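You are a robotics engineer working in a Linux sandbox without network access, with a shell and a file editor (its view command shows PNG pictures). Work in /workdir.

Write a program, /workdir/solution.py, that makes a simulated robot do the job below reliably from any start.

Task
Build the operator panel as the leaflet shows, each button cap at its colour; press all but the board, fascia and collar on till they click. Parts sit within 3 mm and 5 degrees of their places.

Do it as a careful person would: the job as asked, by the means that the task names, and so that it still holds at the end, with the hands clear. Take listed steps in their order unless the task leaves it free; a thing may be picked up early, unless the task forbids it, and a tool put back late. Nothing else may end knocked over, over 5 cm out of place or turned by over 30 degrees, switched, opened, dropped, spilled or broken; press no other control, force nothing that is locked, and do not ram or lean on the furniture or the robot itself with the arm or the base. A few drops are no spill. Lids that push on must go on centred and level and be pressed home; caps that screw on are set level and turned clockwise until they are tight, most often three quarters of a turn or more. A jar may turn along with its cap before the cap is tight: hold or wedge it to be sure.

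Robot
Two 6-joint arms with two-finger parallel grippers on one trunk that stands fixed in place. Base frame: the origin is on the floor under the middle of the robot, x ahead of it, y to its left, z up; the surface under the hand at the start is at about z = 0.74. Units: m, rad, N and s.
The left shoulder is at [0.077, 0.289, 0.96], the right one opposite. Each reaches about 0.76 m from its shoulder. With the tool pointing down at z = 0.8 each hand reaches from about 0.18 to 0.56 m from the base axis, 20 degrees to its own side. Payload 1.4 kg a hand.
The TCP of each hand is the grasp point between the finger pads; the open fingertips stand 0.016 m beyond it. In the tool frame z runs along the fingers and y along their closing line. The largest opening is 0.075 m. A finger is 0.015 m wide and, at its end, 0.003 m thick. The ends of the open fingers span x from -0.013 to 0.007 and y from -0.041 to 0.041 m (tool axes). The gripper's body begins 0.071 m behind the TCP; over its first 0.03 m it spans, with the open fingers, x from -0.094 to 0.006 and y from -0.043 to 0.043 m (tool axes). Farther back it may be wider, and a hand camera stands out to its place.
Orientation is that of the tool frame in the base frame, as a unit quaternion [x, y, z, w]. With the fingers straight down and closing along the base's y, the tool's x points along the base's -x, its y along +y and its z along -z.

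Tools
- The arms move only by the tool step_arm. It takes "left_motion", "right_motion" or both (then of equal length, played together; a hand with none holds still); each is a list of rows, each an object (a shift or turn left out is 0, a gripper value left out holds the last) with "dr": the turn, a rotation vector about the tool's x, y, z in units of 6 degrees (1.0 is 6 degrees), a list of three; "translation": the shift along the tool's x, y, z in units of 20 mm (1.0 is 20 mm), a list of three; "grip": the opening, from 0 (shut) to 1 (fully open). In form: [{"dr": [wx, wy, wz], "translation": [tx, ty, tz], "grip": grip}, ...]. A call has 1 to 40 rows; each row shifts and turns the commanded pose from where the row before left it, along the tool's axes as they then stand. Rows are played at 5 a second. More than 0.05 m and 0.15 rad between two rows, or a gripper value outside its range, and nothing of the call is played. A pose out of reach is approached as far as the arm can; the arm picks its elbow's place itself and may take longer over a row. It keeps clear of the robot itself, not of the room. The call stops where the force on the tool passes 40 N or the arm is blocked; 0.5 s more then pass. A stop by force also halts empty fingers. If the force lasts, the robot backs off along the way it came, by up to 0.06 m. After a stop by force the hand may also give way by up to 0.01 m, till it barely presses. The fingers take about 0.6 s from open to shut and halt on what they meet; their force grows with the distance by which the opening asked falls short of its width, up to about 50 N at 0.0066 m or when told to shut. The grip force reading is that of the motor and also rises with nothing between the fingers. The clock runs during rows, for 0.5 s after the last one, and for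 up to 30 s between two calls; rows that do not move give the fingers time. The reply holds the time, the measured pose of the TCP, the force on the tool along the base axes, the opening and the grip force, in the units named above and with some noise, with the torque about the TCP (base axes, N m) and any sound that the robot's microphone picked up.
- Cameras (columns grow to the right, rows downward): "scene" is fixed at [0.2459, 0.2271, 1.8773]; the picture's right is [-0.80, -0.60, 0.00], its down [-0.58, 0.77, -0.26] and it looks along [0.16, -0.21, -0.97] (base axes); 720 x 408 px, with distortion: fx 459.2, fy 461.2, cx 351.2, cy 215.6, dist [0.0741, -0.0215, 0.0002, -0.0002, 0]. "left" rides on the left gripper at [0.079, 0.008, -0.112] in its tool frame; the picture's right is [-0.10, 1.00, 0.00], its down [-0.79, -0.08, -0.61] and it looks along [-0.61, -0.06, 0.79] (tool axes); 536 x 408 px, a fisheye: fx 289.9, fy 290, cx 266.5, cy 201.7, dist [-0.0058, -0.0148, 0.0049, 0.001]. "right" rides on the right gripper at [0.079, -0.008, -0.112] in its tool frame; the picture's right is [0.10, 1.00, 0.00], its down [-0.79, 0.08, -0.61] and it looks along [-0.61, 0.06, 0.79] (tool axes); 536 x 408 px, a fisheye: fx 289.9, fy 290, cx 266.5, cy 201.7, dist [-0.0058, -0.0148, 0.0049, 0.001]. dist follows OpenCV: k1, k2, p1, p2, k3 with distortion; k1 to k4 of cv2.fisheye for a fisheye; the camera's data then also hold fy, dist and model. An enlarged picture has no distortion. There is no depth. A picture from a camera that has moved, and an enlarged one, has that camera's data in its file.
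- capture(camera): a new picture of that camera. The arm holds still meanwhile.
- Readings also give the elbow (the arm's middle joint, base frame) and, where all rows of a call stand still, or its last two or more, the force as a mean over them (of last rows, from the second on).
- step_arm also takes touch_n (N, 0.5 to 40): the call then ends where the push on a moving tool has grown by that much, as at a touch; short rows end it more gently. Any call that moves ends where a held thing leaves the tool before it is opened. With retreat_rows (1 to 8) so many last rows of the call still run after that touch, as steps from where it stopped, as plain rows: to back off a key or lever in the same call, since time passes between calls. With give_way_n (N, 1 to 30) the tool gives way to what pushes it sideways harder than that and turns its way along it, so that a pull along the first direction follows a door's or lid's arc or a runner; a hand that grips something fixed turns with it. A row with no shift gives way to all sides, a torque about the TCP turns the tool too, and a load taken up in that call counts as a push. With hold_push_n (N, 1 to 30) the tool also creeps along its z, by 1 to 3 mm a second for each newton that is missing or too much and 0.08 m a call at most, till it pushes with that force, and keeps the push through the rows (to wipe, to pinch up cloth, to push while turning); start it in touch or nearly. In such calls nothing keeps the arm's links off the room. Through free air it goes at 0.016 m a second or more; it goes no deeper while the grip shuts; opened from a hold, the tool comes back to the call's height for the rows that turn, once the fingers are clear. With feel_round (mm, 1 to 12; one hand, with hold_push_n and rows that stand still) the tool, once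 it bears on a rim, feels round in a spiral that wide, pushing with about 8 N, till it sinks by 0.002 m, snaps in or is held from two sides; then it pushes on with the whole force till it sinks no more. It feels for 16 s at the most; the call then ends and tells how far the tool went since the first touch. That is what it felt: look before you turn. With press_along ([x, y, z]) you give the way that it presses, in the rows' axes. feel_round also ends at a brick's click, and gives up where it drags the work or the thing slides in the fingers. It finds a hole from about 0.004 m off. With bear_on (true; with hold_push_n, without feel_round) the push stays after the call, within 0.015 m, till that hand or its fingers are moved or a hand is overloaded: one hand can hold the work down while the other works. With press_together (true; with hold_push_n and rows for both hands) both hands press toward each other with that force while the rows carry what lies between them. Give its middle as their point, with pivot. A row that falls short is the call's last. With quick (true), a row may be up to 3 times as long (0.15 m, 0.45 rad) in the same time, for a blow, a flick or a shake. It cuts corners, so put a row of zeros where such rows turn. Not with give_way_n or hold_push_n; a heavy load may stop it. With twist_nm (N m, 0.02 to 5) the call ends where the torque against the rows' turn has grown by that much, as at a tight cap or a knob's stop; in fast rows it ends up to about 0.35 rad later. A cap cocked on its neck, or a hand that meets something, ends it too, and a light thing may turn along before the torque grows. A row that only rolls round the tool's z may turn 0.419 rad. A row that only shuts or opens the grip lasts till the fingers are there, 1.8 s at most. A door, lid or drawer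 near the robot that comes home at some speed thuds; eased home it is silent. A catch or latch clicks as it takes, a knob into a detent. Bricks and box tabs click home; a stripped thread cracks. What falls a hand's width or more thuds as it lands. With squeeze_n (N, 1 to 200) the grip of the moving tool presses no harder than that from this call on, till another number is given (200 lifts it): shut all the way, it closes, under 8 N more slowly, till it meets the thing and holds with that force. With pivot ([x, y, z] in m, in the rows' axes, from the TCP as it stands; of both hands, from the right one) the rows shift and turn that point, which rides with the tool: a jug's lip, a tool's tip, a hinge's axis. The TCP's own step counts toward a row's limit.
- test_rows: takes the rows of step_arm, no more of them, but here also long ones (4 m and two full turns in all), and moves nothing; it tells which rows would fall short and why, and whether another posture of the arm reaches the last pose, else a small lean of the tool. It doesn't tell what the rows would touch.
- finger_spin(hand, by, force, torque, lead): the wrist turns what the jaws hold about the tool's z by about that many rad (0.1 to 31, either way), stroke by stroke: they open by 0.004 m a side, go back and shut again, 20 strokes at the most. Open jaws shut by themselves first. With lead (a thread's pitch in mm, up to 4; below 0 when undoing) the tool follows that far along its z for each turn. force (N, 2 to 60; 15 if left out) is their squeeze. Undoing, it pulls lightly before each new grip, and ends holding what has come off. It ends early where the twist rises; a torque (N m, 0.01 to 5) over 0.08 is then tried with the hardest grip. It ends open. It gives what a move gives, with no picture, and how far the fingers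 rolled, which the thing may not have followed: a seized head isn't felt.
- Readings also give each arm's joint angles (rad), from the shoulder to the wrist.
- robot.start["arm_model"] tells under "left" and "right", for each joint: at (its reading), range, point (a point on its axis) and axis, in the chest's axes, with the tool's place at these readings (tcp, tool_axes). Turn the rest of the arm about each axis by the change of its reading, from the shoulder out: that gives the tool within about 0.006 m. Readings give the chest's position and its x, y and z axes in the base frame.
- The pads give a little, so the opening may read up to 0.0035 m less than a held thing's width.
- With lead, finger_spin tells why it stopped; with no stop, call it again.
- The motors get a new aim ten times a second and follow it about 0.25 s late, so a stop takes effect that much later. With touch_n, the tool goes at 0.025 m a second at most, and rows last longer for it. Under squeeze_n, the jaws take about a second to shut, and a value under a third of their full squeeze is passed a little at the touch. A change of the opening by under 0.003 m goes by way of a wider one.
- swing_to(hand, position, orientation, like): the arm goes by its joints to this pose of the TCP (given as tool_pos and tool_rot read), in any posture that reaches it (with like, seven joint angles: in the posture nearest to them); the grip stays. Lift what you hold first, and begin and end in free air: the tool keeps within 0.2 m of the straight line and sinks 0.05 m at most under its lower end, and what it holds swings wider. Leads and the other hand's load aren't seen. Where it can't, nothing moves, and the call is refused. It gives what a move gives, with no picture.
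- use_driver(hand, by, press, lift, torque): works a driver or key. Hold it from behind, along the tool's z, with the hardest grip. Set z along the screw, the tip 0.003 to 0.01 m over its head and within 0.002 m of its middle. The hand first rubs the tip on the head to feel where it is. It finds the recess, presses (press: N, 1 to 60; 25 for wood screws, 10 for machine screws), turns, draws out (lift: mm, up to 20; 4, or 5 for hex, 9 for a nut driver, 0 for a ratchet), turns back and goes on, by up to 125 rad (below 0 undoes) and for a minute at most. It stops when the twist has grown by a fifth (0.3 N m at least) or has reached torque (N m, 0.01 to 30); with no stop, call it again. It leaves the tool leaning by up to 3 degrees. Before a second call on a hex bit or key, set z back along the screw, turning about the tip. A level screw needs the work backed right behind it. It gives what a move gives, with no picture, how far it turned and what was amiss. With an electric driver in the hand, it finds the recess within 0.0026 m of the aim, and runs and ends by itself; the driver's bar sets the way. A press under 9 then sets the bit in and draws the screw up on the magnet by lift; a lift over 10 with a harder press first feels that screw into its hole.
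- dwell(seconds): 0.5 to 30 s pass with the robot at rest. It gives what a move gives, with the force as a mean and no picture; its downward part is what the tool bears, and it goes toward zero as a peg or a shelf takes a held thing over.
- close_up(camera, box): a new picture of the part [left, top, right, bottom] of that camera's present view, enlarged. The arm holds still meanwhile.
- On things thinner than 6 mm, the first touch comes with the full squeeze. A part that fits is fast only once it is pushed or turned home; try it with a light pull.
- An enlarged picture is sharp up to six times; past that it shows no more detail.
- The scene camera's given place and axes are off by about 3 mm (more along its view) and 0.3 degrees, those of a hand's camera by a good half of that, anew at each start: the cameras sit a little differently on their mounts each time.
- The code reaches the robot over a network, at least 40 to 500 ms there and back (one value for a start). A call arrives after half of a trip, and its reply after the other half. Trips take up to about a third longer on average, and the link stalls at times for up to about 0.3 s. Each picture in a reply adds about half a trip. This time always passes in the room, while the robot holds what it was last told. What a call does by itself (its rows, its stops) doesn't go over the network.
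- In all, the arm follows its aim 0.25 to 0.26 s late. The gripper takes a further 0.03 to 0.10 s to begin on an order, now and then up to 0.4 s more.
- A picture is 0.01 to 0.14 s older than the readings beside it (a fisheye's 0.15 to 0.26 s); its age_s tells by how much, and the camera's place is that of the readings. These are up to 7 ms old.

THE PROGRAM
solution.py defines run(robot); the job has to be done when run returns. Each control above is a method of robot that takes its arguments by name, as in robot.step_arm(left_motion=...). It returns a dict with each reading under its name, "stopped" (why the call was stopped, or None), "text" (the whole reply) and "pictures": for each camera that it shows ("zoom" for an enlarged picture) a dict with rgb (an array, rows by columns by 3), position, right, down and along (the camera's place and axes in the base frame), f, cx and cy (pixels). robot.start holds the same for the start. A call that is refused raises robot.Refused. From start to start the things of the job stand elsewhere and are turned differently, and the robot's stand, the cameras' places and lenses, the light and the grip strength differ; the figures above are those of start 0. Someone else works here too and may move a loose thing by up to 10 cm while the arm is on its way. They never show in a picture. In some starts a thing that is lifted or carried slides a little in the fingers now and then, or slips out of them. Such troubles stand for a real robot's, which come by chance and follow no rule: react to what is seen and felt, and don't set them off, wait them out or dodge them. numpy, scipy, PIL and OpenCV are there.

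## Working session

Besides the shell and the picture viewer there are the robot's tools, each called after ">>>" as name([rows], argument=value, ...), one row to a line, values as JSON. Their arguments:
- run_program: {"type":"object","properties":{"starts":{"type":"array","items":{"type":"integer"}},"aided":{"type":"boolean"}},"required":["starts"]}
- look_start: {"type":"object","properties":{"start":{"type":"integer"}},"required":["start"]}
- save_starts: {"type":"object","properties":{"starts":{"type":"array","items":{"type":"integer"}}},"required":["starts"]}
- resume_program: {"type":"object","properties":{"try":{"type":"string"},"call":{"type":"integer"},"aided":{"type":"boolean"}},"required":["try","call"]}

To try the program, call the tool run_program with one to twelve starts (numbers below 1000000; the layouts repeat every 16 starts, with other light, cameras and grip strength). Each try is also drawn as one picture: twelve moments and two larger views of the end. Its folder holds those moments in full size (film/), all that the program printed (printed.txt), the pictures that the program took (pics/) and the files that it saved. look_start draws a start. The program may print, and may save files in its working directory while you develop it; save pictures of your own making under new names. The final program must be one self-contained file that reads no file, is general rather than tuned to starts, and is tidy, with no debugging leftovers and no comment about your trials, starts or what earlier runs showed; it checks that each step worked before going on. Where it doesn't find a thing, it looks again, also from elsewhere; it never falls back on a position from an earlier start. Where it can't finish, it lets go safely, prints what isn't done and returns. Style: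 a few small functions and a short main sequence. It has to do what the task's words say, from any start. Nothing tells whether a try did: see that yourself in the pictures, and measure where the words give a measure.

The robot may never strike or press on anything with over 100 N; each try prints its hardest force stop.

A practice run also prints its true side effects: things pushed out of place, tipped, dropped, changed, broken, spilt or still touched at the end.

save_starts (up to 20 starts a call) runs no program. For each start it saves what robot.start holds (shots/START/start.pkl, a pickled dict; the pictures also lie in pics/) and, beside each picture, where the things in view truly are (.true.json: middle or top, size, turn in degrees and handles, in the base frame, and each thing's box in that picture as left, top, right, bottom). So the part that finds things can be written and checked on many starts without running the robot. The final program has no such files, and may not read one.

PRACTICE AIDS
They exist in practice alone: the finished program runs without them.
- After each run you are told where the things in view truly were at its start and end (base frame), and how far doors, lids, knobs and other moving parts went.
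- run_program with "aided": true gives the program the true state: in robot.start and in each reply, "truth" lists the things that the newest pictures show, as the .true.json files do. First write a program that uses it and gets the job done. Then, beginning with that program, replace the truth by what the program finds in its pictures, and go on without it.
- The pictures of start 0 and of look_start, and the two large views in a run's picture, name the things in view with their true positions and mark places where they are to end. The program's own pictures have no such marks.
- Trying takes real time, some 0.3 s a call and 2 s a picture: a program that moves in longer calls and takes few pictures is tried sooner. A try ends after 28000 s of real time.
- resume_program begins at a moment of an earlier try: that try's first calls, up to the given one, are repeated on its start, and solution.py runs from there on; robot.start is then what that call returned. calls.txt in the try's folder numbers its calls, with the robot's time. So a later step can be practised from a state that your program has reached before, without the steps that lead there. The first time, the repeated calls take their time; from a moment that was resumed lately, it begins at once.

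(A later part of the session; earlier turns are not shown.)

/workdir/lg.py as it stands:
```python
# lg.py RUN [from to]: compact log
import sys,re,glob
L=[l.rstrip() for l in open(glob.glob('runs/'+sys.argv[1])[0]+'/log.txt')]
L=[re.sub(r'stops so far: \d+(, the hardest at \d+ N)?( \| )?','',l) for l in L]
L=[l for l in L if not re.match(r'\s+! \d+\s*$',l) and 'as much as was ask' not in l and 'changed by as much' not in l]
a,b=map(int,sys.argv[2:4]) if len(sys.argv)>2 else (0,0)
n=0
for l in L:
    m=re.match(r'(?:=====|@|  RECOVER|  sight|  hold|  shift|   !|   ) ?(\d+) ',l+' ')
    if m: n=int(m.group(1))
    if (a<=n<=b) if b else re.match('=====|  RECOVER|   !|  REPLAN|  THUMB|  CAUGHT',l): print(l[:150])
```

```bash
cd /workdir && ls && wc -l src/*
```

```text
build.py
dv.py
e1.py
ed.py
fit0.py
geo.pkl
geo.py
hooks.py
lg.py
lib0.py
mksnap.py
mont.py
old
ov.sh
pics
plans.sh
rect.py
runs
sh.py
shots
solution.py
src
start0
t1.py
t10.py
t11.py
t12.py
t13.py
t14.py
t15.py
t16.py
t17.py
t18.py
t19.py
t2.py
t20.py
t21.py
t22.py
t23.py
t24.py
t25.py
t26.py
t27.py
t28.py
t29.py
t3.py
t30.py
t31.py
t32.py
t33.py
t34.py
t35.py
t36.py
t37.py
t38.py
t39.py
t4.py
t40.py
t41.py
t42.py
t43.py
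t44.py
t45.py
t46.py
t47.py
t48.py
t5.py
t50.py
t51.py
t52.py
t53.py
t54.py
t55.py
t6.py
t60.py
t61.py
t62.py
t63.py
t64.py
t65.py
t66.py
t67.py
t68.py
t7.py
t8.py
t9.py
topv.py
unused.py
v
x
   87 src/1_geom.py
  114 src/2_kin.py
  143 src/3_shapes.py
  241 src/4_vision.py
  183 src/5_arm.py
  272 src/6_survey.py
  303 src/7_plan.py
  363 src/8_skills.py
  239 src/9_main.py
 1945 total
```

```bash
cd /workdir && cat src/8_skills.py
```

```text
# ---------------------------------------------------------------- moving among the things

SAFE = 92


def outside(arm, width):
    """Points on the hand and on what it holds, in the tool's frame."""
    points, spread = FINE_HAND
    hold = arm.hold
    load = [apply(inv(hold.tool), np.r_[underside(hold.thing, 0), hold.thing.points[::9]])] if hold else []
    return np.vstack([points[::3] + spread[::3] * max(arm.width, width or 0), *load])


def is_free(arm, relief, poses, points):
    """Tells whether the tool can be at all of some poses."""
    return ((arm.calibration.joints(poses)[1] > 0).all() and relief.cost(apply(poses, points)).max() == 0
            and arm.calibration.clearance(poses, points).min() > -5)


def drawn_back(arm, pose, back, lean):
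    """A pose moved toward the arm's base, with the fingers leaning farther out by some degrees."""
    x, y = (inv(arm.base) @ pose @ WRIST)[:2, 3]
    axes = shift(*pose[:3, 3]) @ turn('z', np.arctan2(y, x))
    return axes @ shift(-back) @ turn('y', -lean * DEG) @ inv(axes) @ pose


def raised(arm, relief, pose, points):
    """A pose near another in which hand and load pass over everything but the leaflet."""
    back, lean = np.mgrid[-60:200:20, -20:21:10].reshape(2, -1)
    poses = drawn_back(arm, pose, back, lean)
    poses = shift(z=np.maximum(SAFE - apply(poses, points)[..., 2].min(1), 0)) @ poses
    order = np.argsort(abs(back) + 3 * abs(lean) + 1000 * np.maximum(0.15 - arm.calibration.joints(poses)[1], 0))
    free = (k for k in order[:30] if is_free(arm, relief, sweep(arm.base, pose, poses[k], 15), points))
    return poses[next(free, order[0])]


def ways_between(arm, start, end):
    """Detours from one raised pose to another: none at first, then ever nearer in or farther out."""
    for back in (0, 40, -40, 80, -80, 120, 160):
        ways = [(arm.base - pose @ WRIST)[:2, 3] for pose in (start, end)]
        yield [shift(*way / norm(way) * back, abs(back) / 4) @ pose for way, pose in zip(ways, (start, end))]


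def pass_over(arm, bench, target, width=None):
    """Moves up, over and down to a pose in free air."""
    relief = Relief(bench, bench.others(arm.hold and arm.hold.thing))
    points = outside(arm, width)
    start, end = (raised(arm, relief, pose, points) for pose in (arm.pose, target))
    free = (way for way in ways_between(arm, start, end) if is_free(arm, relief, sweep(arm.base, *way, 20), points))
    arm.go(start, *next(free, ()), end, target, step=25 if arm.hold else 35, width=width)


def park(arm, bench):
    parking = arm.station(*PARKED)
    if norm((arm.pose - parking)[:3, 3]) > 40:
        pass_over(arm, bench, parking)


def travel(arm, bench, target, width=None):
    park(arm.other, bench)
    pass_over(arm, bench, target, width)


def lookouts(arms, bench, point):
    """Brings a hand to one lookout after another, first those that show a point best."""
    def distance(lookout):
        arm, pose = lookout
        return norm(arm.fisheye(point, pose) - (268, 150)) + norm((pose @ arm.mount)[:3, 3] - point)

    stations = [(arm, arm.station(*station)) for arm in arms for station in SURVEY + SECOND_SURVEY]
    for arm, pose in sorted(stations, key=distance):
        travel(arm, bench, pose, OPEN)
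        yield arm


def search(arms, bench, point):
    """Looks over the table, first round a point, until nothing is missing."""
    if bench.missing():
        for arm in lookouts(arms, bench, point):
            bench.scan(arm)
            if not bench.missing():
                break


# ---------------------------------------------------------------- picking and placing

STANDING = np.array([10, 10, 3, 0.006, 0.006, 0.1])
GRIPPED = np.array([1, 0.5, 0.8, 0.01, 0.02, 0.01])
TOWARD_PADS = turn('y', -34 * DEG)
SHIFTED = np.array([3, 3, 2.5, 0.005, 0.005, 0.01])
LOOSE_FIT = np.array([0.8, 0.8, 0.3, 0.001, 0.001, 0.005])
SEATED = np.array([2, 2, 4, 0.03, 0.03, 0.03])


class Hold:
    """A part in the hand; tool is the tool's pose in the part's frame."""

    def __init__(self, thing, tool, width):
        self.thing, self.tool, self.width = thing, tool, width
        self.in_doubt = False

    def grasp(self):
        return Grasp(self.tool[None], np.array([self.width]), np.zeros(1))


def steepness(eye, thing):
    """The sine of the angle at which a camera looks down on a part."""
    way = eye - thing.centre()
    return way[..., 2] / norm(way, axis=-1)


def share_shown(eye, thing, others):
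    """The share of a part's upper half that no other thing hides."""
    points = apply(thing.pose, np.r_[ring(0, 0, thing.size[2], *thing.size[:2] / 2, 2),
                                     ring(0, 0, thing.size[2] / 2, *thing.size[:2] / 2, 2)])
    covered = [hidden(apply(inv(other.pose), points), apply(inv(other.pose), eye), other.boxes).any(1)
               for other in others]
    return 1 - np.any(covered, 0).mean()


def vantage(arm, bench, thing, hover):
    """The pose nearest to one over a part that shows it unhidden and from well above."""
    back, up, lean = np.mgrid[0:160:20, 0:200:20, 0:-41:-10].reshape(3, -1)
    poses = shift(z=up) @ drawn_back(arm, hover, back, lean)
    eyes, pixels = (poses @ arm.mount)[:, :3, 3], arm.fisheye([thing.centre()], poses)[:, 0]
    good = ((arm.calibration.joints(poses)[1] > 0.03) & (steepness(eyes, thing) > 0.4)
            & ((pixels > (80, 60)) & (pixels < (456, 230))).all(1))
    others = bench.others(thing)
    relief, points = Relief(bench, others), outside(arm, OPEN)
    for k in np.argsort(back + up - 3 * lean):
        shown = good[k] and share_shown(eyes[k], thing, others) > 0.7
        if shown and (k == 0 or is_free(arm, relief, poses[[k]], points)):
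            return poses[k]
    return hover


def sight(arm, bench, thing):
    """Where a close look, or else a wider one, finds a loose part."""
    others = bench.others(thing)
    eye = (arm.pose @ arm.mount)[:3, 3]
    if share_shown(eye, thing, others) < 0.4:
        return thing.pose
    spread = STANDING * [1, 1, 1, 1, 1, 0.01 if thing.round and thing.tipped != 1 else 1]
    ground = thing.pose @ inv(thing.rest(thing.tipped))
    way = (thing.centre() - eye) / norm(thing.centre() - eye)
    guesses = shift(*np.outer(way, (0, -4, 4, -8, 8))) @ thing.pose
    for margin, least in ((14, 0.6 if steepness(eye, thing) > 0.3 else 0.4), (40, 0.7)):
        view = arm.look(thing.body(), margin)
        guess = view.search(thing.pieces, guesses, 0.6 * margin, others)
        seen, quality, _ = view.fit(thing.pieces, guess, spread, others, axes=ground, prior=thing.pose)
        if quality > least:
            return seen
    raise Lost(f'the {thing} is not where it was', thing)


def come_over(bench, move, height):
    """Looks at a part and brings the open hand over it. Tells if it lies as the transfer needs it."""
    arm, thing, tool = move.arm, move.thing, move.turn @ move.grasp.tool
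    askew = not thing.round and abs(move.turn[0, 1]) > 0.1
    lookout = vantage(arm, bench, thing, shift(z=height) @ thing.pose @ tool)
    travel(arm, bench, lookout, move.grasp.opening + 4 * askew)
    thing.pose = sight(arm, bench, thing)
    if norm((thing.pose - move.start)[:2, 3]) > 6 or arm.calibration.joints(thing.pose @ tool)[1] < -0.02:
        thing.pose = shift(z=(move.start - thing.pose)[2, 3]) @ thing.pose
        return False
    hover = shift(z=height) @ thing.pose @ tool
    if norm((lookout - hover)[:3, 3]) > 12:
        pass_over(arm, bench, hover)
        thing.pose = sight(arm, bench, thing)
    return True


def reach_round(bench, move, above):
    """Lowers the open fingers round a part, with a last look just above it; returns the pose aimed at."""
    arm, thing, tool = move.arm, move.thing, move.turn @ move.grasp.tool
    for _ in range(4):
        arm.lower(shift(z=above) @ thing.pose @ tool)
        thing.pose = sight(arm, bench, thing)
        goal = thing.pose @ tool
        if arm.lower(goal) and norm((arm.pose - goal)[:3, 3]) < 5.5:
            return goal
        arm.rise(above + 20)
    raise Trouble(f'the fingers did not get down to the {thing}')


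def pick(bench, move):
    """Takes up a part; or tells that it lies otherwise than planned for."""
    arm, thing, grasp = move.arm, move.thing, move.grasp
    above = max(thing.body()[:, 2].max() + 6 - apply(move.start @ grasp.tool, [0, 0, 16])[2], 14)
    if not come_over(bench, move, above + 20):
        return False
    tool = reach_round(bench, move, above)
    arm.grip(0)
    if not -4.5 < arm.width - grasp.width < 1.5:
        let_go(arm, grasp.width)
        raise Trouble(f'the {thing} was not gripped')
    arm.sounds.clear()
    miss = untwist(inv(tool @ PAD) @ arm.pose @ PAD) * [1, 0, 1, 0, 1, 0]
    arm.hold = Hold(thing, grasp.tool @ PAD @ twist(miss) @ inv(PAD), arm.width)
    arm.rise(30)
    return True


def let_go(arm, width):
    arm.hold = None
    arm.grip(width + PLAY)
    arm.rise(40)


def check_hold(view, bench, hold):
    """Measures how the part sits in the fingers, which it may have slid in.

    The picture tells little of its distance from the camera, and of a stubby or toppled part's lean.
    """
    thing = hold.thing
    others, pad, expected = bench.others(thing), view.tool @ PAD, view.tool @ inv(hold.tool)
    seen, quality, _ = view.fit(thing.pieces, expected, GRIPPED, others, axes=pad)
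    if quality < 0.8:
        lean = 0.02 if thing.tipped or thing.size.max() < 25 else 0.25
        spread = np.array([6, 0.7, 6 if thing.big else 0.7, 0.02, lean, 0.02])
        leans = np.linspace(-1.45, 1.45, 25 if thing.big else 7) * lean
        guess = view.search(thing.pieces, pad @ turn('y', leans) @ inv(pad) @ expected, 8, others)
        slid, better, _ = view.fit(thing.pieces, guess, spread, others, axes=pad @ TOWARD_PADS, prior=expected)
        if better > max(quality + 0.1, 0.5 if thing.big else 0.7):
            seen, quality = slid, better
    thing.pose = seen if quality > 0.4 else expected
    hold.tool = inv(thing.pose) @ view.tool
    hold.in_doubt = quality < 0.5 and steepness(view.eye, thing) > 0.25


def joined(things):
    """The pieces of some things, in the frame of the first."""
    return [(apply(inv(things[0].pose) @ thing.pose, points), shade, solid)
            for thing in things for points, shade, solid in thing.pieces]


def move_along(things, pose):
    """Gives the first of some things a new pose, and the others with it."""
    change = level(pose, things[0].pose[2, 3]) @ inv(things[0].pose)
    for thing in things:
        thing.pose = change @ thing.pose


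def find_shift(view, landmarks, point, others):
    """How some things that belong together lie shifted from where they were, seen near a point.

    Their poses take up the level part of that shift. They have some play among each other,
    so the first of them has the last word.
    """
    main, home, pieces = landmarks[0], landmarks[0].pose, joined(landmarks)
    if len(view.outline(pieces, home, others)[0]) < 40:
        return np.eye(4)
    seen, quality, _ = view.fit(pieces, view.search(pieces, [home], 8, others), SHIFTED, others,
                                axes=shift(*point), prior=home)
    move_along(landmarks, seen if quality > 0.35 else home)
    exact, alone, _ = view.fit(main.pieces, seen, LOOSE_FIT, [*others, *landmarks[1:]], axes=shift(*point))
    if quality < 0.35 or max(quality, alone) < 0.55:
        raise Trouble(f'the {main.kind} is not where it was')
    return (exact if alone > 0.55 else seen) @ inv(home)


def line_up(arm, bench, pose, landmarks):
    """Looks at the held part and at a pose among some landmarks; returns that pose as it is seen."""
    hold, thing = arm.hold, arm.hold.thing
    view = arm.look(np.r_[apply(pose, thing.points), apply(arm.pose @ inv(hold.tool), thing.points)], 35)
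    check_hold(view, bench, hold)
    return find_shift(view, landmarks, pose[:3, 3], [thing]) @ pose if landmarks else pose


def enter(arm, pose, entry, force):
    """Lowers the held part into a pose, and presses it home once it has entered. Tells if it may be let go."""
    tool, point = pose @ arm.hold.tool, inv(arm.hold.tool)[:3, 3]
    inside = shift(z=entry - 5 if force else -4) @ tool
    arm.go(shift(z=entry + 13) @ tool, step=8)
    arm.lower(shift(z=entry + 2) @ tool)
    arm.lower(inside)
    if entry and not arm.hold.thing.big and arm.height_over(tool) > (entry - 2.5 if force else 2.5):
        arm.press(shift(z=-2) @ arm.pose, point, 4)
        if not force:
            arm.lower(inside)
    if force and arm.height_over(tool) < entry - 2.5:
        arm.press_home(np.clip(arm.height_over(tool) + 1, 0, 11), point, force)
    return arm.clicked() or arm.height_over(tool) < (max(2.5, entry / 3) if force else 2.5 if entry else 7)


def place(arm, bench, pose, landmarks=(), entry=0, force=0):
    """Puts the held part into a pose among some landmarks and lets it go.

    Where it catches on a rim, it is lifted and, if it is well seen in the hand, tried at the likeliest spot beside.
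    """
    hold, anchor = arm.hold, landmarks[0] if landmarks else bench.one('rack')
    offset = inv(anchor.pose) @ pose
    spots = np.mgrid[-5:5.1:0.5, -5:5.1:0.5].reshape(2, -1).T
    chances = np.exp(-(spots ** 2).sum(1) / 8)
    for _ in range(10):
        aside = shift(*spots[chances.argmax()])
        travel(arm, bench, aside @ shift(z=entry + 22) @ anchor.pose @ offset @ hold.tool)
        seen = line_up(arm, bench, anchor.pose @ offset, landmarks)
        if entry and not arm.reaches(seen @ hold.tool):
            raise Trouble(f'the {hold.thing} cannot be brought to its place as it sits in the fingers')
        if enter(arm, aside @ seen, entry, force):
            hold.thing.pose = anchor.pose @ offset
            return let_go(arm, hold.width)
        missed = (arm.pose @ inv(hold.tool) - seen)[:3, 3]
        chances *= 1 - 0.95 * np.exp(-((spots - missed[:2]) ** 2).sum(1) / 5)
        arm.rise(entry + 30 - missed[2])
        if hold.in_doubt:
            break
    raise Trouble(f'the {hold.thing} did not go into its place')


def put_aside(bench, move):
    """Sets the held part on the table, or an upright rivet in the rack."""
    if move.thing.kind == 'rivet' and tilt(move.end) < 0.5:
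        place(move.arm, bench, move.end, [bench.one('rack')], 15)
    else:
        place(move.arm, bench, move.end)
        move.thing.settle()


def set_down(arm, bench):
    """Lowers the held part onto a free place on the table till it rests there, and lets it go."""
    hold = arm.hold
    _, move = plan(bench, [arm], hold.thing, None, hold=hold)
    if not move:
        raise Trouble(f'there is no free place for the {hold.thing}')
    travel(arm, bench, shift(z=30) @ move.end @ hold.tool)
    enter(arm, line_up(arm, bench, move.end, ()), 0, 0)
    hold.thing.pose = move.end
    let_go(arm, hold.width)


def thumb(arms, bench, thing, landmarks, force):
    """Presses a part home from above with the fingertips. Returns the arm that did it."""
    presses = grasps_of(thing, presses_of(thing))
    costs = costs_at(arms, Relief(bench, bench.others(thing)), thing, presses, thing.pose) + presses.cost
    if costs.min() == np.inf:
        raise Trouble(f'the {thing} cannot be pressed')
    n, a, k = np.unravel_index(costs.argmin(), costs.shape)
    arm, tool = arms[a], turns_of(thing)[n] @ presses.tool[k]
    travel(arm, bench, shift(z=28) @ thing.pose @ tool, presses.opening[k])
    arm.sounds.clear()
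    goal = inspect(arm, thing, landmarks, 9) @ tool
    arm.lower(shift(z=-3) @ goal)
    arm.press_home(np.clip(arm.height_over(goal) + 2, 0, 8), apply(inv(tool), thing.middle * 2), force)
    arm.rise(35)
    return arm


def inspect(arm, thing, landmarks, most=3):
    """Makes sure that a part is no farther than most from its place on the panel; returns that place."""
    view = arm.look(thing.body(), 30)
    before = thing.pose
    place = find_shift(view, [*landmarks, thing], before[:3, 3], []) @ before
    guess = view.search(thing.pieces, [place], most, landmarks) if most > 3 else place
    seen, quality, _ = view.fit(thing.pieces, guess, SEATED, landmarks, prior=place)
    error = inv(place) @ seen
    if quality < 0.5 or max(1.2 * norm(error[:2, 3]), *abs(apply(error, underside(thing, 0))[:, 2] - 0.5)) > most:
        thing.pose = thing.pose @ error
        raise Trouble(f'the {thing} does not sit in its place')
    return place
```

```bash
cd /workdir && cat src/9_main.py && cat src/5_arm.py
```

```text
# ---------------------------------------------------------------- the job

class Seat:
    """A place on the panel: the part it takes, what carries it, and how it is entered.

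    entry is the height at which the part first meets the panel; force is 0 if it doesn't click.
    """

    def __init__(self, kind, base, offset, entry, force):
        self.kind, self.base, self.offset, self.entry, self.force = kind, base, offset, entry, force
        self.colour, self.done = None, False

    def __str__(self):
        return f'{self.colour} cap' if self.colour else self.kind

    def pose(self, bench):
        return bench.one(self.base).pose @ shift(*self.offset)

    def goals(self, bench):
        """The poses in which a part may be let go. The window may lean on its near edge."""
        leans = np.array([0, 5, 10, 15] if self.kind == 'window' else [0]) * DEG
        return self.pose(bench) @ shift(0, -24, 6) @ turn('x', leans) @ shift(0, 24, -6)

    def takes(self, thing):
        return thing.loose and thing.kind == self.kind and self.colour in (None, thing.colour)


def steps_of_leaflet():
    return [
        [Seat('board', 'housing', (0, 0, 12), 28, 0)],
        [Seat('screen', 'board', (*DISPLAY, 10.3), 5.7, 8)],
        [Seat('relay', 'board', (x, y, 5.4), 7.6, 12) for x, y in RELAYS],
        [Seat('fascia', 'housing', (0, 0, 35), 26, 0)],
        [Seat('rivet', 'fascia', (x, y, -2), 15, 6) for x, y in CORNERS],
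        [Seat('window', 'fascia', (*DISPLAY, 6.4), 6, 8)],
        [Seat('cap', 'board', (x, -47, 36.9), 8.5, 13) for x in CAP_XS],
        [Seat('knob', 'board', (x, y, 36.9), 8.5, 10) for x, y in POTS],
        [Seat('collar', 'board', (*POST, 35.2), 18, 0)],
        [Seat('mushroom', 'board', (*POST, 45), 9, 15)]]


def behind_panel(bench):
    """Points over the place that the finished panel keeps a hand from."""
    return apply(bench.one('housing').pose, np.mgrid[-170:171:10, -25:226:10, :1].reshape(3, -1).T)


def cleared(arms, bench, move):
    """A transfer, or the one that first has to take something out of its way."""
    keep_free = behind_panel(bench)
    for _ in range(4):
        if not move.blockers:
            return move
        blocker, keep_free = move.blockers[0], np.r_[keep_free, move.room]
        cost, move = plan(bench, arms, blocker, None, keep_free)
        if cost == np.inf:
            break
    raise Trouble(f'the {blocker} cannot be taken out of the way')


def next_transfer(arms, bench, seats):
    """Shares out the parts among some seats; returns one seat and the next transfer toward it."""
    parts = [thing for thing in bench.things if any(seat.takes(thing) for seat in seats)]
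    for part in parts:
        if part.tipped:
            return None, cleared(arms, bench, plan_righting(bench, arms, part))
    plans = {(i, j): plan(bench, arms, part, seat.goals(bench))
             for i, seat in enumerate(seats) for j, part in enumerate(parts) if seat.takes(part)}
    costs = np.full((len(seats), len(parts)), 99.0)
    for pair, (cost, _) in plans.items():
        costs[pair] = min(cost, 99)
    pairs = [pair for pair in zip(*linear_sum_assignment(costs)) if costs[pair] < 99]
    if not pairs:
        raise Trouble(f'no {seats[0].kind} can be brought to its place')
    pair = min(pairs, key=lambda pair: costs[pair])
    return seats[pair[0]], cleared(arms, bench, plans[pair][1])


def early_transfer(arms, bench, seats):
    """A transfer for a part that the growing panel would hem in, if there is one."""
    home = bench.one('housing').pose
    panel = [Thing(seat.kind, home @ shift(*seat.offset)) for seat in seats if seat.base == 'housing']
    for thing in [thing for thing in bench.things if thing.loose and not thing.big]:
        now, later = (pick_costs(arms, Relief(bench, bench.others(thing) + more), thing, grasps_of(thing))[1].min()
                      for more in ([], panel))
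        if later > now + TRANSFER:
            cost, move = plan(bench, arms, thing, None, behind_panel(bench))
            if cost < np.inf:
                return cleared(arms, bench, move)
    return None


def read_colours(arms, bench, seats):
    """Gives each cap's seat the colour of the bar under it on the fascia."""
    names = [cap.colour for cap in bench.all('cap')]
    bars = [[(seat.offset[0] + x, -68.6, 13) for x in range(-7, 8)] for seat in seats]
    fascia = bench.one('fascia')
    for arm in lookouts(arms, bench, apply(fascia.pose, [0, -68, 13])):
        view = arm.look(fascia.body(), 5)
        seen, quality, _ = view.fit(fascia.pieces, view.search(fascia.pieces, [fascia.pose], 8), SHIFTED)
        pixels = view.pixels(apply(seen, bars))
        masks = dict(view.colours, blue=view.colours['blue'] | view.colours['bench'])
        shares = np.array([view.at(np.float32(masks[name]), pixels).mean(1) for name in names])
        caps, places = linear_sum_assignment(shares, maximize=True)
        if quality > 0.5 and len(caps) == len(seats) and shares[caps, places].min() > 0.5:
            for cap, k in zip(caps, places):
                seats[k].colour = names[cap]
            return
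    raise Trouble('the colours on the fascia could not be matched with the caps')


def fit_part(arms, bench, move, seat):
    """Puts the held part into its seat and makes sure that it is home."""
    arm, thing = move.arm, move.thing
    leaning = tilt(move.end) > 0.01
    landmarks = sorted(bench.panel(), key=lambda part: part.kind != seat.base)
    place(arm, bench, move.end, landmarks, seat.entry, 0 if leaning else seat.force)
    if seat.force and not arm.clicked():
        thing.pose = seat.pose(bench)
        arm = thumb(arms, bench, thing, landmarks, seat.force)
    if not (seat.force and arm.clicked()):
        inspect(arm, thing, landmarks)
    thing.loose, seat.done = False, True


def find_panel(arms, bench):
    """Looks where the housing and what is on it stand now."""
    panel = bench.panel()
    for arm in islice(lookouts(arms, bench, panel[0].centre()), 6):
        view = arm.look(panel[0].body(), 100)
        patches = [rectangle(view, blob, 20) for blob in blobs(~view.colours['bench'] & ~view.hand, 2000)]
        guesses = [T @ turn('z', np.pi * (T[0, 1] < 0)) for T, length, _ in patches if 200 < length < 360]
        for guess in [panel[0].pose, *guesses]:
            seen, quality, _ = view.locate(joined(panel), guess, RESTING, 40, tries=3)
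            if quality > 0.6:
                return move_along(panel, seen)
    raise Trouble('the housing was not found again')


def free_hands(arms, bench):
    """Sets down a part that is still held, and forgets one that has slipped out."""
    for arm in [arm for arm in arms if arm.hold]:
        arm.wait()
        if arm.still_holds():
            set_down(arm, bench)
        else:
            bench.things.remove(arm.hold.thing)
            arm.hold = None


def recover(arms, bench, trouble, afresh):
    """After a trouble, empties the hands and brings what is known of the table up to date."""
    point = max(arms, key=lambda arm: norm((arm.pose - arm.station(*PARKED))[:3, 3])).pose[:3, 3] * [1, 1, 0]
    free_hands(arms, bench)
    if isinstance(trouble, Lost):
        bench.things.remove(trouble.thing)
    else:
        find_panel(arms, bench)
    if afresh:
        bench.forget_table()
    search(arms, bench, point)


def persist(arms, bench, work):
    """Does a piece of work, and tries it again after a trouble, now and then with a fresh look at everything."""
    trouble = None
    for attempt in range(7):
        try:
            if trouble:
                recover(arms, bench, trouble, attempt in (3, 5))
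            return work()
        except (Trouble, arms[0].robot.Refused) as error:
            trouble = error
            print(f'{error}; looking again')
    raise trouble


def carry_out(arms, bench, move, seat=None):
    """Does a transfer; tells whether that filled the seat. After a trouble, other grasps are preferred."""
    pose = move.start
    try:
        if not pick(bench, move):
            return False
        pose = move.end
        if move.final:
            fit_part(arms, bench, move, seat)
        else:
            put_aside(bench, move)
    except Trouble:
        bench.failures.append(pose @ move.grasp.tool)
        raise
    return move.final


def make_room(arms, bench, seats):
    """Fetches the parts that the growing panel would hem in."""
    for _ in range(12):
        move = early_transfer(arms, bench, seats)
        if not move:
            break
        carry_out(arms, bench, move)


def fill_seat(arms, bench, seats):
    """Fills one of the open seats of a step, by as many transfers as that takes."""
    if seats[0].kind == 'cap' and not seats[0].colour:
        read_colours(arms, bench, seats)
    for _ in range(12):
        seat, move = next_transfer(arms, bench, [seat for seat in seats if not seat.done])
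        if carry_out(arms, bench, move, seat):
            return
    raise Trouble(f'no {seats[0].kind} got to its place')


def build(arms, bench, steps):
    """Takes the steps in their order. However that ends, the hands are emptied and taken clear."""
    try:
        search(arms, bench, bench.one('housing').centre())
        persist(arms, bench, partial(make_room, arms, bench, sum(steps, [])))
        for step in steps:
            for _ in step:
                persist(arms, bench, partial(fill_seat, arms, bench, step))
    finally:
        free_hands(arms, bench)
        for arm in arms:
            park(arm, bench)


def run(robot):
    steps = steps_of_leaflet()
    try:
        arms = [Arm(robot, side) for side in BASES]
        arms[0].other, arms[1].other = arms[::-1]
        build(arms, first_look(arms), steps)
    except (Trouble, robot.Refused) as error:
        print(f'Stopped: {error}')
    left = [str(seat) for step in steps for seat in step if not seat.done]
    print('Not fitted: ' + ', '.join(left) if left else 'The panel is built.')


# ---------------------------------------------------------------- arms

OPEN = 75
FISHEYE = np.array([536, 408])


def sweep(base, start, end, step):
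    """Poses from start to end, the wrist going round the arm's base and the tool turning evenly."""
    ends = []
    for T in (start, end):
        x, y, z = (inv(base) @ T @ WRIST)[:3, 3]
        yaw, roll, lean = Rotation.from_matrix((T @ DOWN)[:3, :3]).as_euler('ZXY')
        ends.append(np.array([np.arctan2(y, x), np.hypot(x, y), z, wrap(yaw - np.arctan2(y, x)), roll, lean]))

    def poses(count):
        a, r, z, yaw, roll, lean = np.linspace(*ends, count + 1).T
        return (base @ turn('z', a) @ shift(r, 0, z) @ turn('z', yaw) @ turn('x', roll)
                @ turn('y', lean) @ DOWN @ inv(WRIST))

    trial = poses(16)
    moves = untwist(inv(trial[:-1]) @ trial[1:])
    bends = abs(np.diff(np.clip(inverse(inv(base) @ trial), LOW, HIGH), axis=0))
    longest = max(norm(moves[:, :3], axis=1).max() / step, norm(moves[:, 3:], axis=1).max() / 0.13, bends.max() / 0.17)
    return poses(int(16 * longest) + 1)[1:]


class Arm:
    """One arm, moved by true poses of its tool."""

    def __init__(self, robot, side):
        self.robot, self.side = robot, side
        self.calibration = Calibration(side)
        self.sounds, self.hold, self.other = [], None, None
        self.take(robot.dwell(seconds=1))
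        self.picture = robot.capture(camera=side)['pictures'][side]
        self.given_mount = inv(self.reading) @ picture_pose(self.picture)
        self.mount = self.given_mount
        self.gain = np.ones(3)

    def take(self, reply):
        side = self.side
        self.reading = twist(np.r_[np.multiply(reply[side + '_tool_pos'], 1000) - TABLE,
                                   Rotation.from_quat(reply[side + '_tool_rot']).as_rotvec()])
        self.width = reply[side + '_width'] * 1000
        self.force, self.stopped, self.at_rest = reply[side + '_wrist_force'][2], reply['stopped'], False
        self.fell_short = 'out of reach' in reply['text']
        self.sounds += re.findall(r'\b(snap|click|pop)\b', ' '.join(re.findall('heard:.*', reply['text'])))

    @property
    def base(self):
        return shift(*self.calibration.terms[12:15]) @ self.calibration.base

    @property
    def pose(self):
        return self.calibration.true_pose(self.reading)

    def clicked(self):
        """Tells whether a part has clicked home, and not popped out again, since the last pick."""
        return bool(self.sounds) and self.sounds[-1] != 'pop'

    def still_holds(self):
        return self.width > self.hold.width - 4

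    def wait(self):
        self.take(self.robot.dwell(seconds=0.5))

    def step(self, rows, **options):
        self.take(self.robot.step_arm(**{self.side + '_motion': rows}, **options))

    def rows(self, commands):
        """The rows that lead from where the tool is through some commands."""
        commands = np.concatenate([[self.reading], commands])
        moves = untwist(inv(commands[:-1]) @ commands[1:])
        parts = 1 + np.maximum(norm(moves[:, :3], axis=1) / 48, norm(moves[:, 3:], axis=1) / 0.145).astype(int)
        return [{'translation': list(move[:3] / 20), 'dr': list(move[3:] / (6 * DEG))}
                for move in np.repeat(moves / parts[:, None], parts, 0)]

    def follow(self, commands, width):
        """Goes through some commands. A row that falls short ends that; returns the commands left then."""
        rows = self.rows(commands) + [{}]
        if width is not None:
            rows[0]['grip'] = min(width / OPEN, 1)
        for first in range(0, len(rows), 40):
            self.step(rows[first:first + 40])
            if self.stopped:
                raise Trouble(f'the {self.side} arm was {self.stopped}')
            if self.hold and not self.still_holds():
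                raise Trouble(f'the {self.hold.thing} has slipped out of the fingers')
            if self.fell_short:
                return commands[norm((commands - self.reading) * (200, 200, 200, 1), axis=(1, 2)).argmin() + 1:]
        return commands[:0]

    def go(self, *stations, step=40, width=None):
        """Moves through some poses in free air, step millimetres a row at the most."""
        starts = [self.pose, *stations[:-1]]
        path = np.concatenate([sweep(self.base, a, b, step) for a, b in zip(starts, stations)])
        commands = self.calibration.command(path)
        while len(commands):
            commands = self.follow(commands, width)

    def reaches(self, pose):
        """Tells whether the limits of the joints let the tool get to a pose."""
        return norm((self.calibration.true_pose(self.calibration.command(pose)) - pose)[:3, 3]) < 3

    def height_over(self, pose):
        return (self.pose - pose)[2, 3]

    def lower(self, pose):
        """Comes down to a pose in short steps, so that no joint turns back. Tells if it got there."""
        lag = 0
        for _ in range(20):
            height = self.height_over(pose)
            if height < 2 or lag > 11 or (lag > 3 and self.force > 6):
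                break
            drop = height / np.ceil(height / 7)
            self.go(shift(z=height - drop) @ pose, step=4)
            short = self.height_over(pose) - (height - drop)
            lag = lag + short if short > 0.4 * drop else 0
        return height < 3

    def rise(self, height):
        """Goes straight up, also when the command lay deep in what was under the tool."""
        goal = shift(z=height) @ self.pose
        for _ in range(3):
            if self.height_over(goal) < -height / 2:
                self.go(goal, step=8)

    def press(self, pose, point, force):
        """Presses a point of the tool's frame down, with the tool at a pose, and eases off."""
        forces = force * np.r_[np.linspace(0, 1, 8), np.ones(5), np.linspace(1, 0, 6)]
        heights = np.interp(np.arange(len(forces)), (-1, 5), (self.height_over(pose), 0))
        self.step(self.rows(self.calibration.command(shift(z=heights) @ pose, forces, point)) + [{}])

    def press_home(self, depth, point, force):
        """Presses down by some depth, harder each time, until there is a click."""
        pose = shift(z=-depth) @ self.pose
        for push in (force, force + 5, force + 10):
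            if not self.clicked():
                self.press(pose, point, push)

    def grip(self, width):
        self.step([{'grip': min(width / OPEN, 1)}, {}, {}, {}])

    def station(self, inward, radius, z, pitch, swivel=0):
        """A pose by its bearing from the arm's base toward the other arm; angles in degrees."""
        bearing = inward * DEG * (1 if self.side == 'right' else -1)
        return (shift(*self.base[:2, 3]) @ turn('z', bearing) @ shift(radius, 0, z)
                @ turn('z', swivel * DEG) @ turn('y', -pitch * DEG) @ DOWN)

    def fisheye(self, points, tool):
        """Where points lie in the camera's whole picture when the tool is at some pose."""
        local = apply(inv(tool @ self.mount), points)
        off = norm(local[..., :2], axis=-1, keepdims=True) + 1e-9
        return (local[..., :2] / off * np.arctan2(off, local[..., 2:]) * self.picture['f']
                + [self.picture['cx'], self.picture['cy']])

    def come_to_rest(self):
        """Waits till the arm has stood still for longer than a picture takes to arrive."""
        for _ in range(5):
            if not self.at_rest:
                before = self.reading
                self.wait()
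                self.at_rest = norm((self.reading - before)[:3, 3]) < 2

    def close_up(self, box):
        self.come_to_rest()
        picture = self.robot.close_up(camera=self.side, box=[int(edge) for edge in box])['pictures']['zoom']
        self.reading = picture_pose(picture) @ inv(self.given_mount)
        return View(picture, self.pose @ self.mount, self.pose, self.width, self.gain)

    def look(self, points, margin=10):
        """A close-up of some points and a margin round them."""
        padded = np.concatenate([np.atleast_2d(points) + way for way in np.r_[np.eye(3), -np.eye(3)] * margin])
        pixels = np.clip(self.fisheye(padded, self.pose), 0, FISHEYE)
        half = np.maximum(np.ptp(pixels, axis=0) / 2, 45)
        middle = np.clip((pixels.min(0) + pixels.max(0)) / 2, half, FISHEYE - half)
        return self.close_up([*(middle - half), *(middle + half)])

    def learn(self, view, seen, covariance, home):
        """Improves the calibration with a landmark that was seen at one pose and is at another."""
        self.calibration.learn(self.reading, inv(view.tool) @ seen, home, covariance)
```

```bash
cd /workdir && cat t68.py && cat ov.sh && cat build.py && cat x/full.py
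```

```text
# for each placement: hover offset (first lower) and outcome, in the radial/tangential frame of the arm
import re,glob,numpy as np
X=[]
for d in sorted(glob.glob('runs/02[68]*/log.txt')+glob.glob('runs/03[0367]*/log.txt')):
    for blk in re.split(r'(?======)',open(d).read()):
        m=re.match(r'===== (\d+) (.*?) ([lr]) p(\S+) w(\d+).*-> \[\s*(\S+)\s+(\S+)\s*\] FINAL',blk)
        if not m: continue
        k=m.group(2).split()[-1];w=np.array([float(m.group(6))-60,float(m.group(7))-(300 if m.group(3)=='l' else -300)]);w/=np.hypot(*w);M=np.array([w,[-w[1],w[0]]])
        for j,t in enumerate(re.split(r'  hold ',blk.split('THUMB')[0])[1:]):
            L=[np.array(l.split(':')[1].split()[:3],float) for l in t.split('\n') if re.match(r'    \d+ (lower|press)',l)]
            if len(L)<2: continue
            X.append((k,float(m.group(4)),j,'CAUGHT' in t,*(M@L[0][:2]),*(M@L[1][:2]),*(M@L[-1][:2])))
for k in('cap','knob','relay','rivet','mushroom','collar','screen','board','fascia','window'):
    for lo,hi in((-30,22),(22,70)):
        A=np.array([x[1:] for x in X if x[0]==k and lo<x[1]<hi],float)
        if not len(A): continue
        F=A[A[:,1]==0];ok=A[A[:,2]==0];c=A[A[:,2]==1];f=lambda B,i:'%4.1f±%.1f %4.1f±%.1f'%(B[:,i].mean(),B[:,i].std(),B[:,i+1].mean(),B[:,i+1].std()) if len(B) else '-'
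        print('%-8s p<%d first tries %3d caught %2d | ok: hover %s end %s | caught %2d: hover %s slid to %s'%(k,hi,len(F),F[:,2].sum(),f(ok,3),f(ok,7),len(c),f(c,3),f(c,7)))
print()
for ks in(('cap','knob'),('relay','rivet','mushroom')):
  for lo,hi in((-30,22),(22,37),(37,70)):
    A=np.array([x[1:] for x in X if x[0] in ks and lo<x[1]<hi],float);s=''
    for a,b in((-9,-3),(-3,-2),(-2,-1),(-1,0),(0,1),(1,2),(2,9)):
        B=A[(A[:,3]>=a)&(A[:,3]<b)];s+=' [%d,%d) %d/%d'%(a,b,(B[:,2]==0).sum(),len(B))
    print(ks[0],'p<%d'%hi,s)
for x in X:
    if x[0] in('cap','knob') and x[1]>22 and x[3] and x[4]<-1: print(x[:3],np.round(x[4:],1))
# ov.sh RUNPREFIX : one compact line per start
for d in runs/$1*; do echo "--- $d"; python lg.py ${d#runs/} | sed 's/=====//; s/\[[^]]*\] -> \[[^]]*\]//; s/ FINAL//; s/CAUGHT [0-9]*/C/; s/  */ /g; s/^ //' | cut -c1-110 | paste -sd'|' | sed 's/|C/ C/g'; done
import sys,glob
src=''.join(open(f).read() for f in sorted(glob.glob('/workdir/src/[0-9]*.py')))
if len(sys.argv)>1:
    src+=open('/workdir/hooks.py').read()+open('/workdir/x/dbg.py').read()
    src+=open(sys.argv[1]).read().replace("exec(open('/workdir/x/dbg.py').read())",'') if sys.argv[1].endswith('.py') else 'def experiment(R): go_on(R,%r,%s)\n'%(sys.argv[1],','.join(sys.argv[2:]))
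open('/workdir/solution.py','w').write(src.rstrip()+'\n');compile(src,'s','exec');print(src.count('\n'),'lines')
exec(open('/workdir/x/dbg.py').read())
def experiment(R): real_run(R)
```

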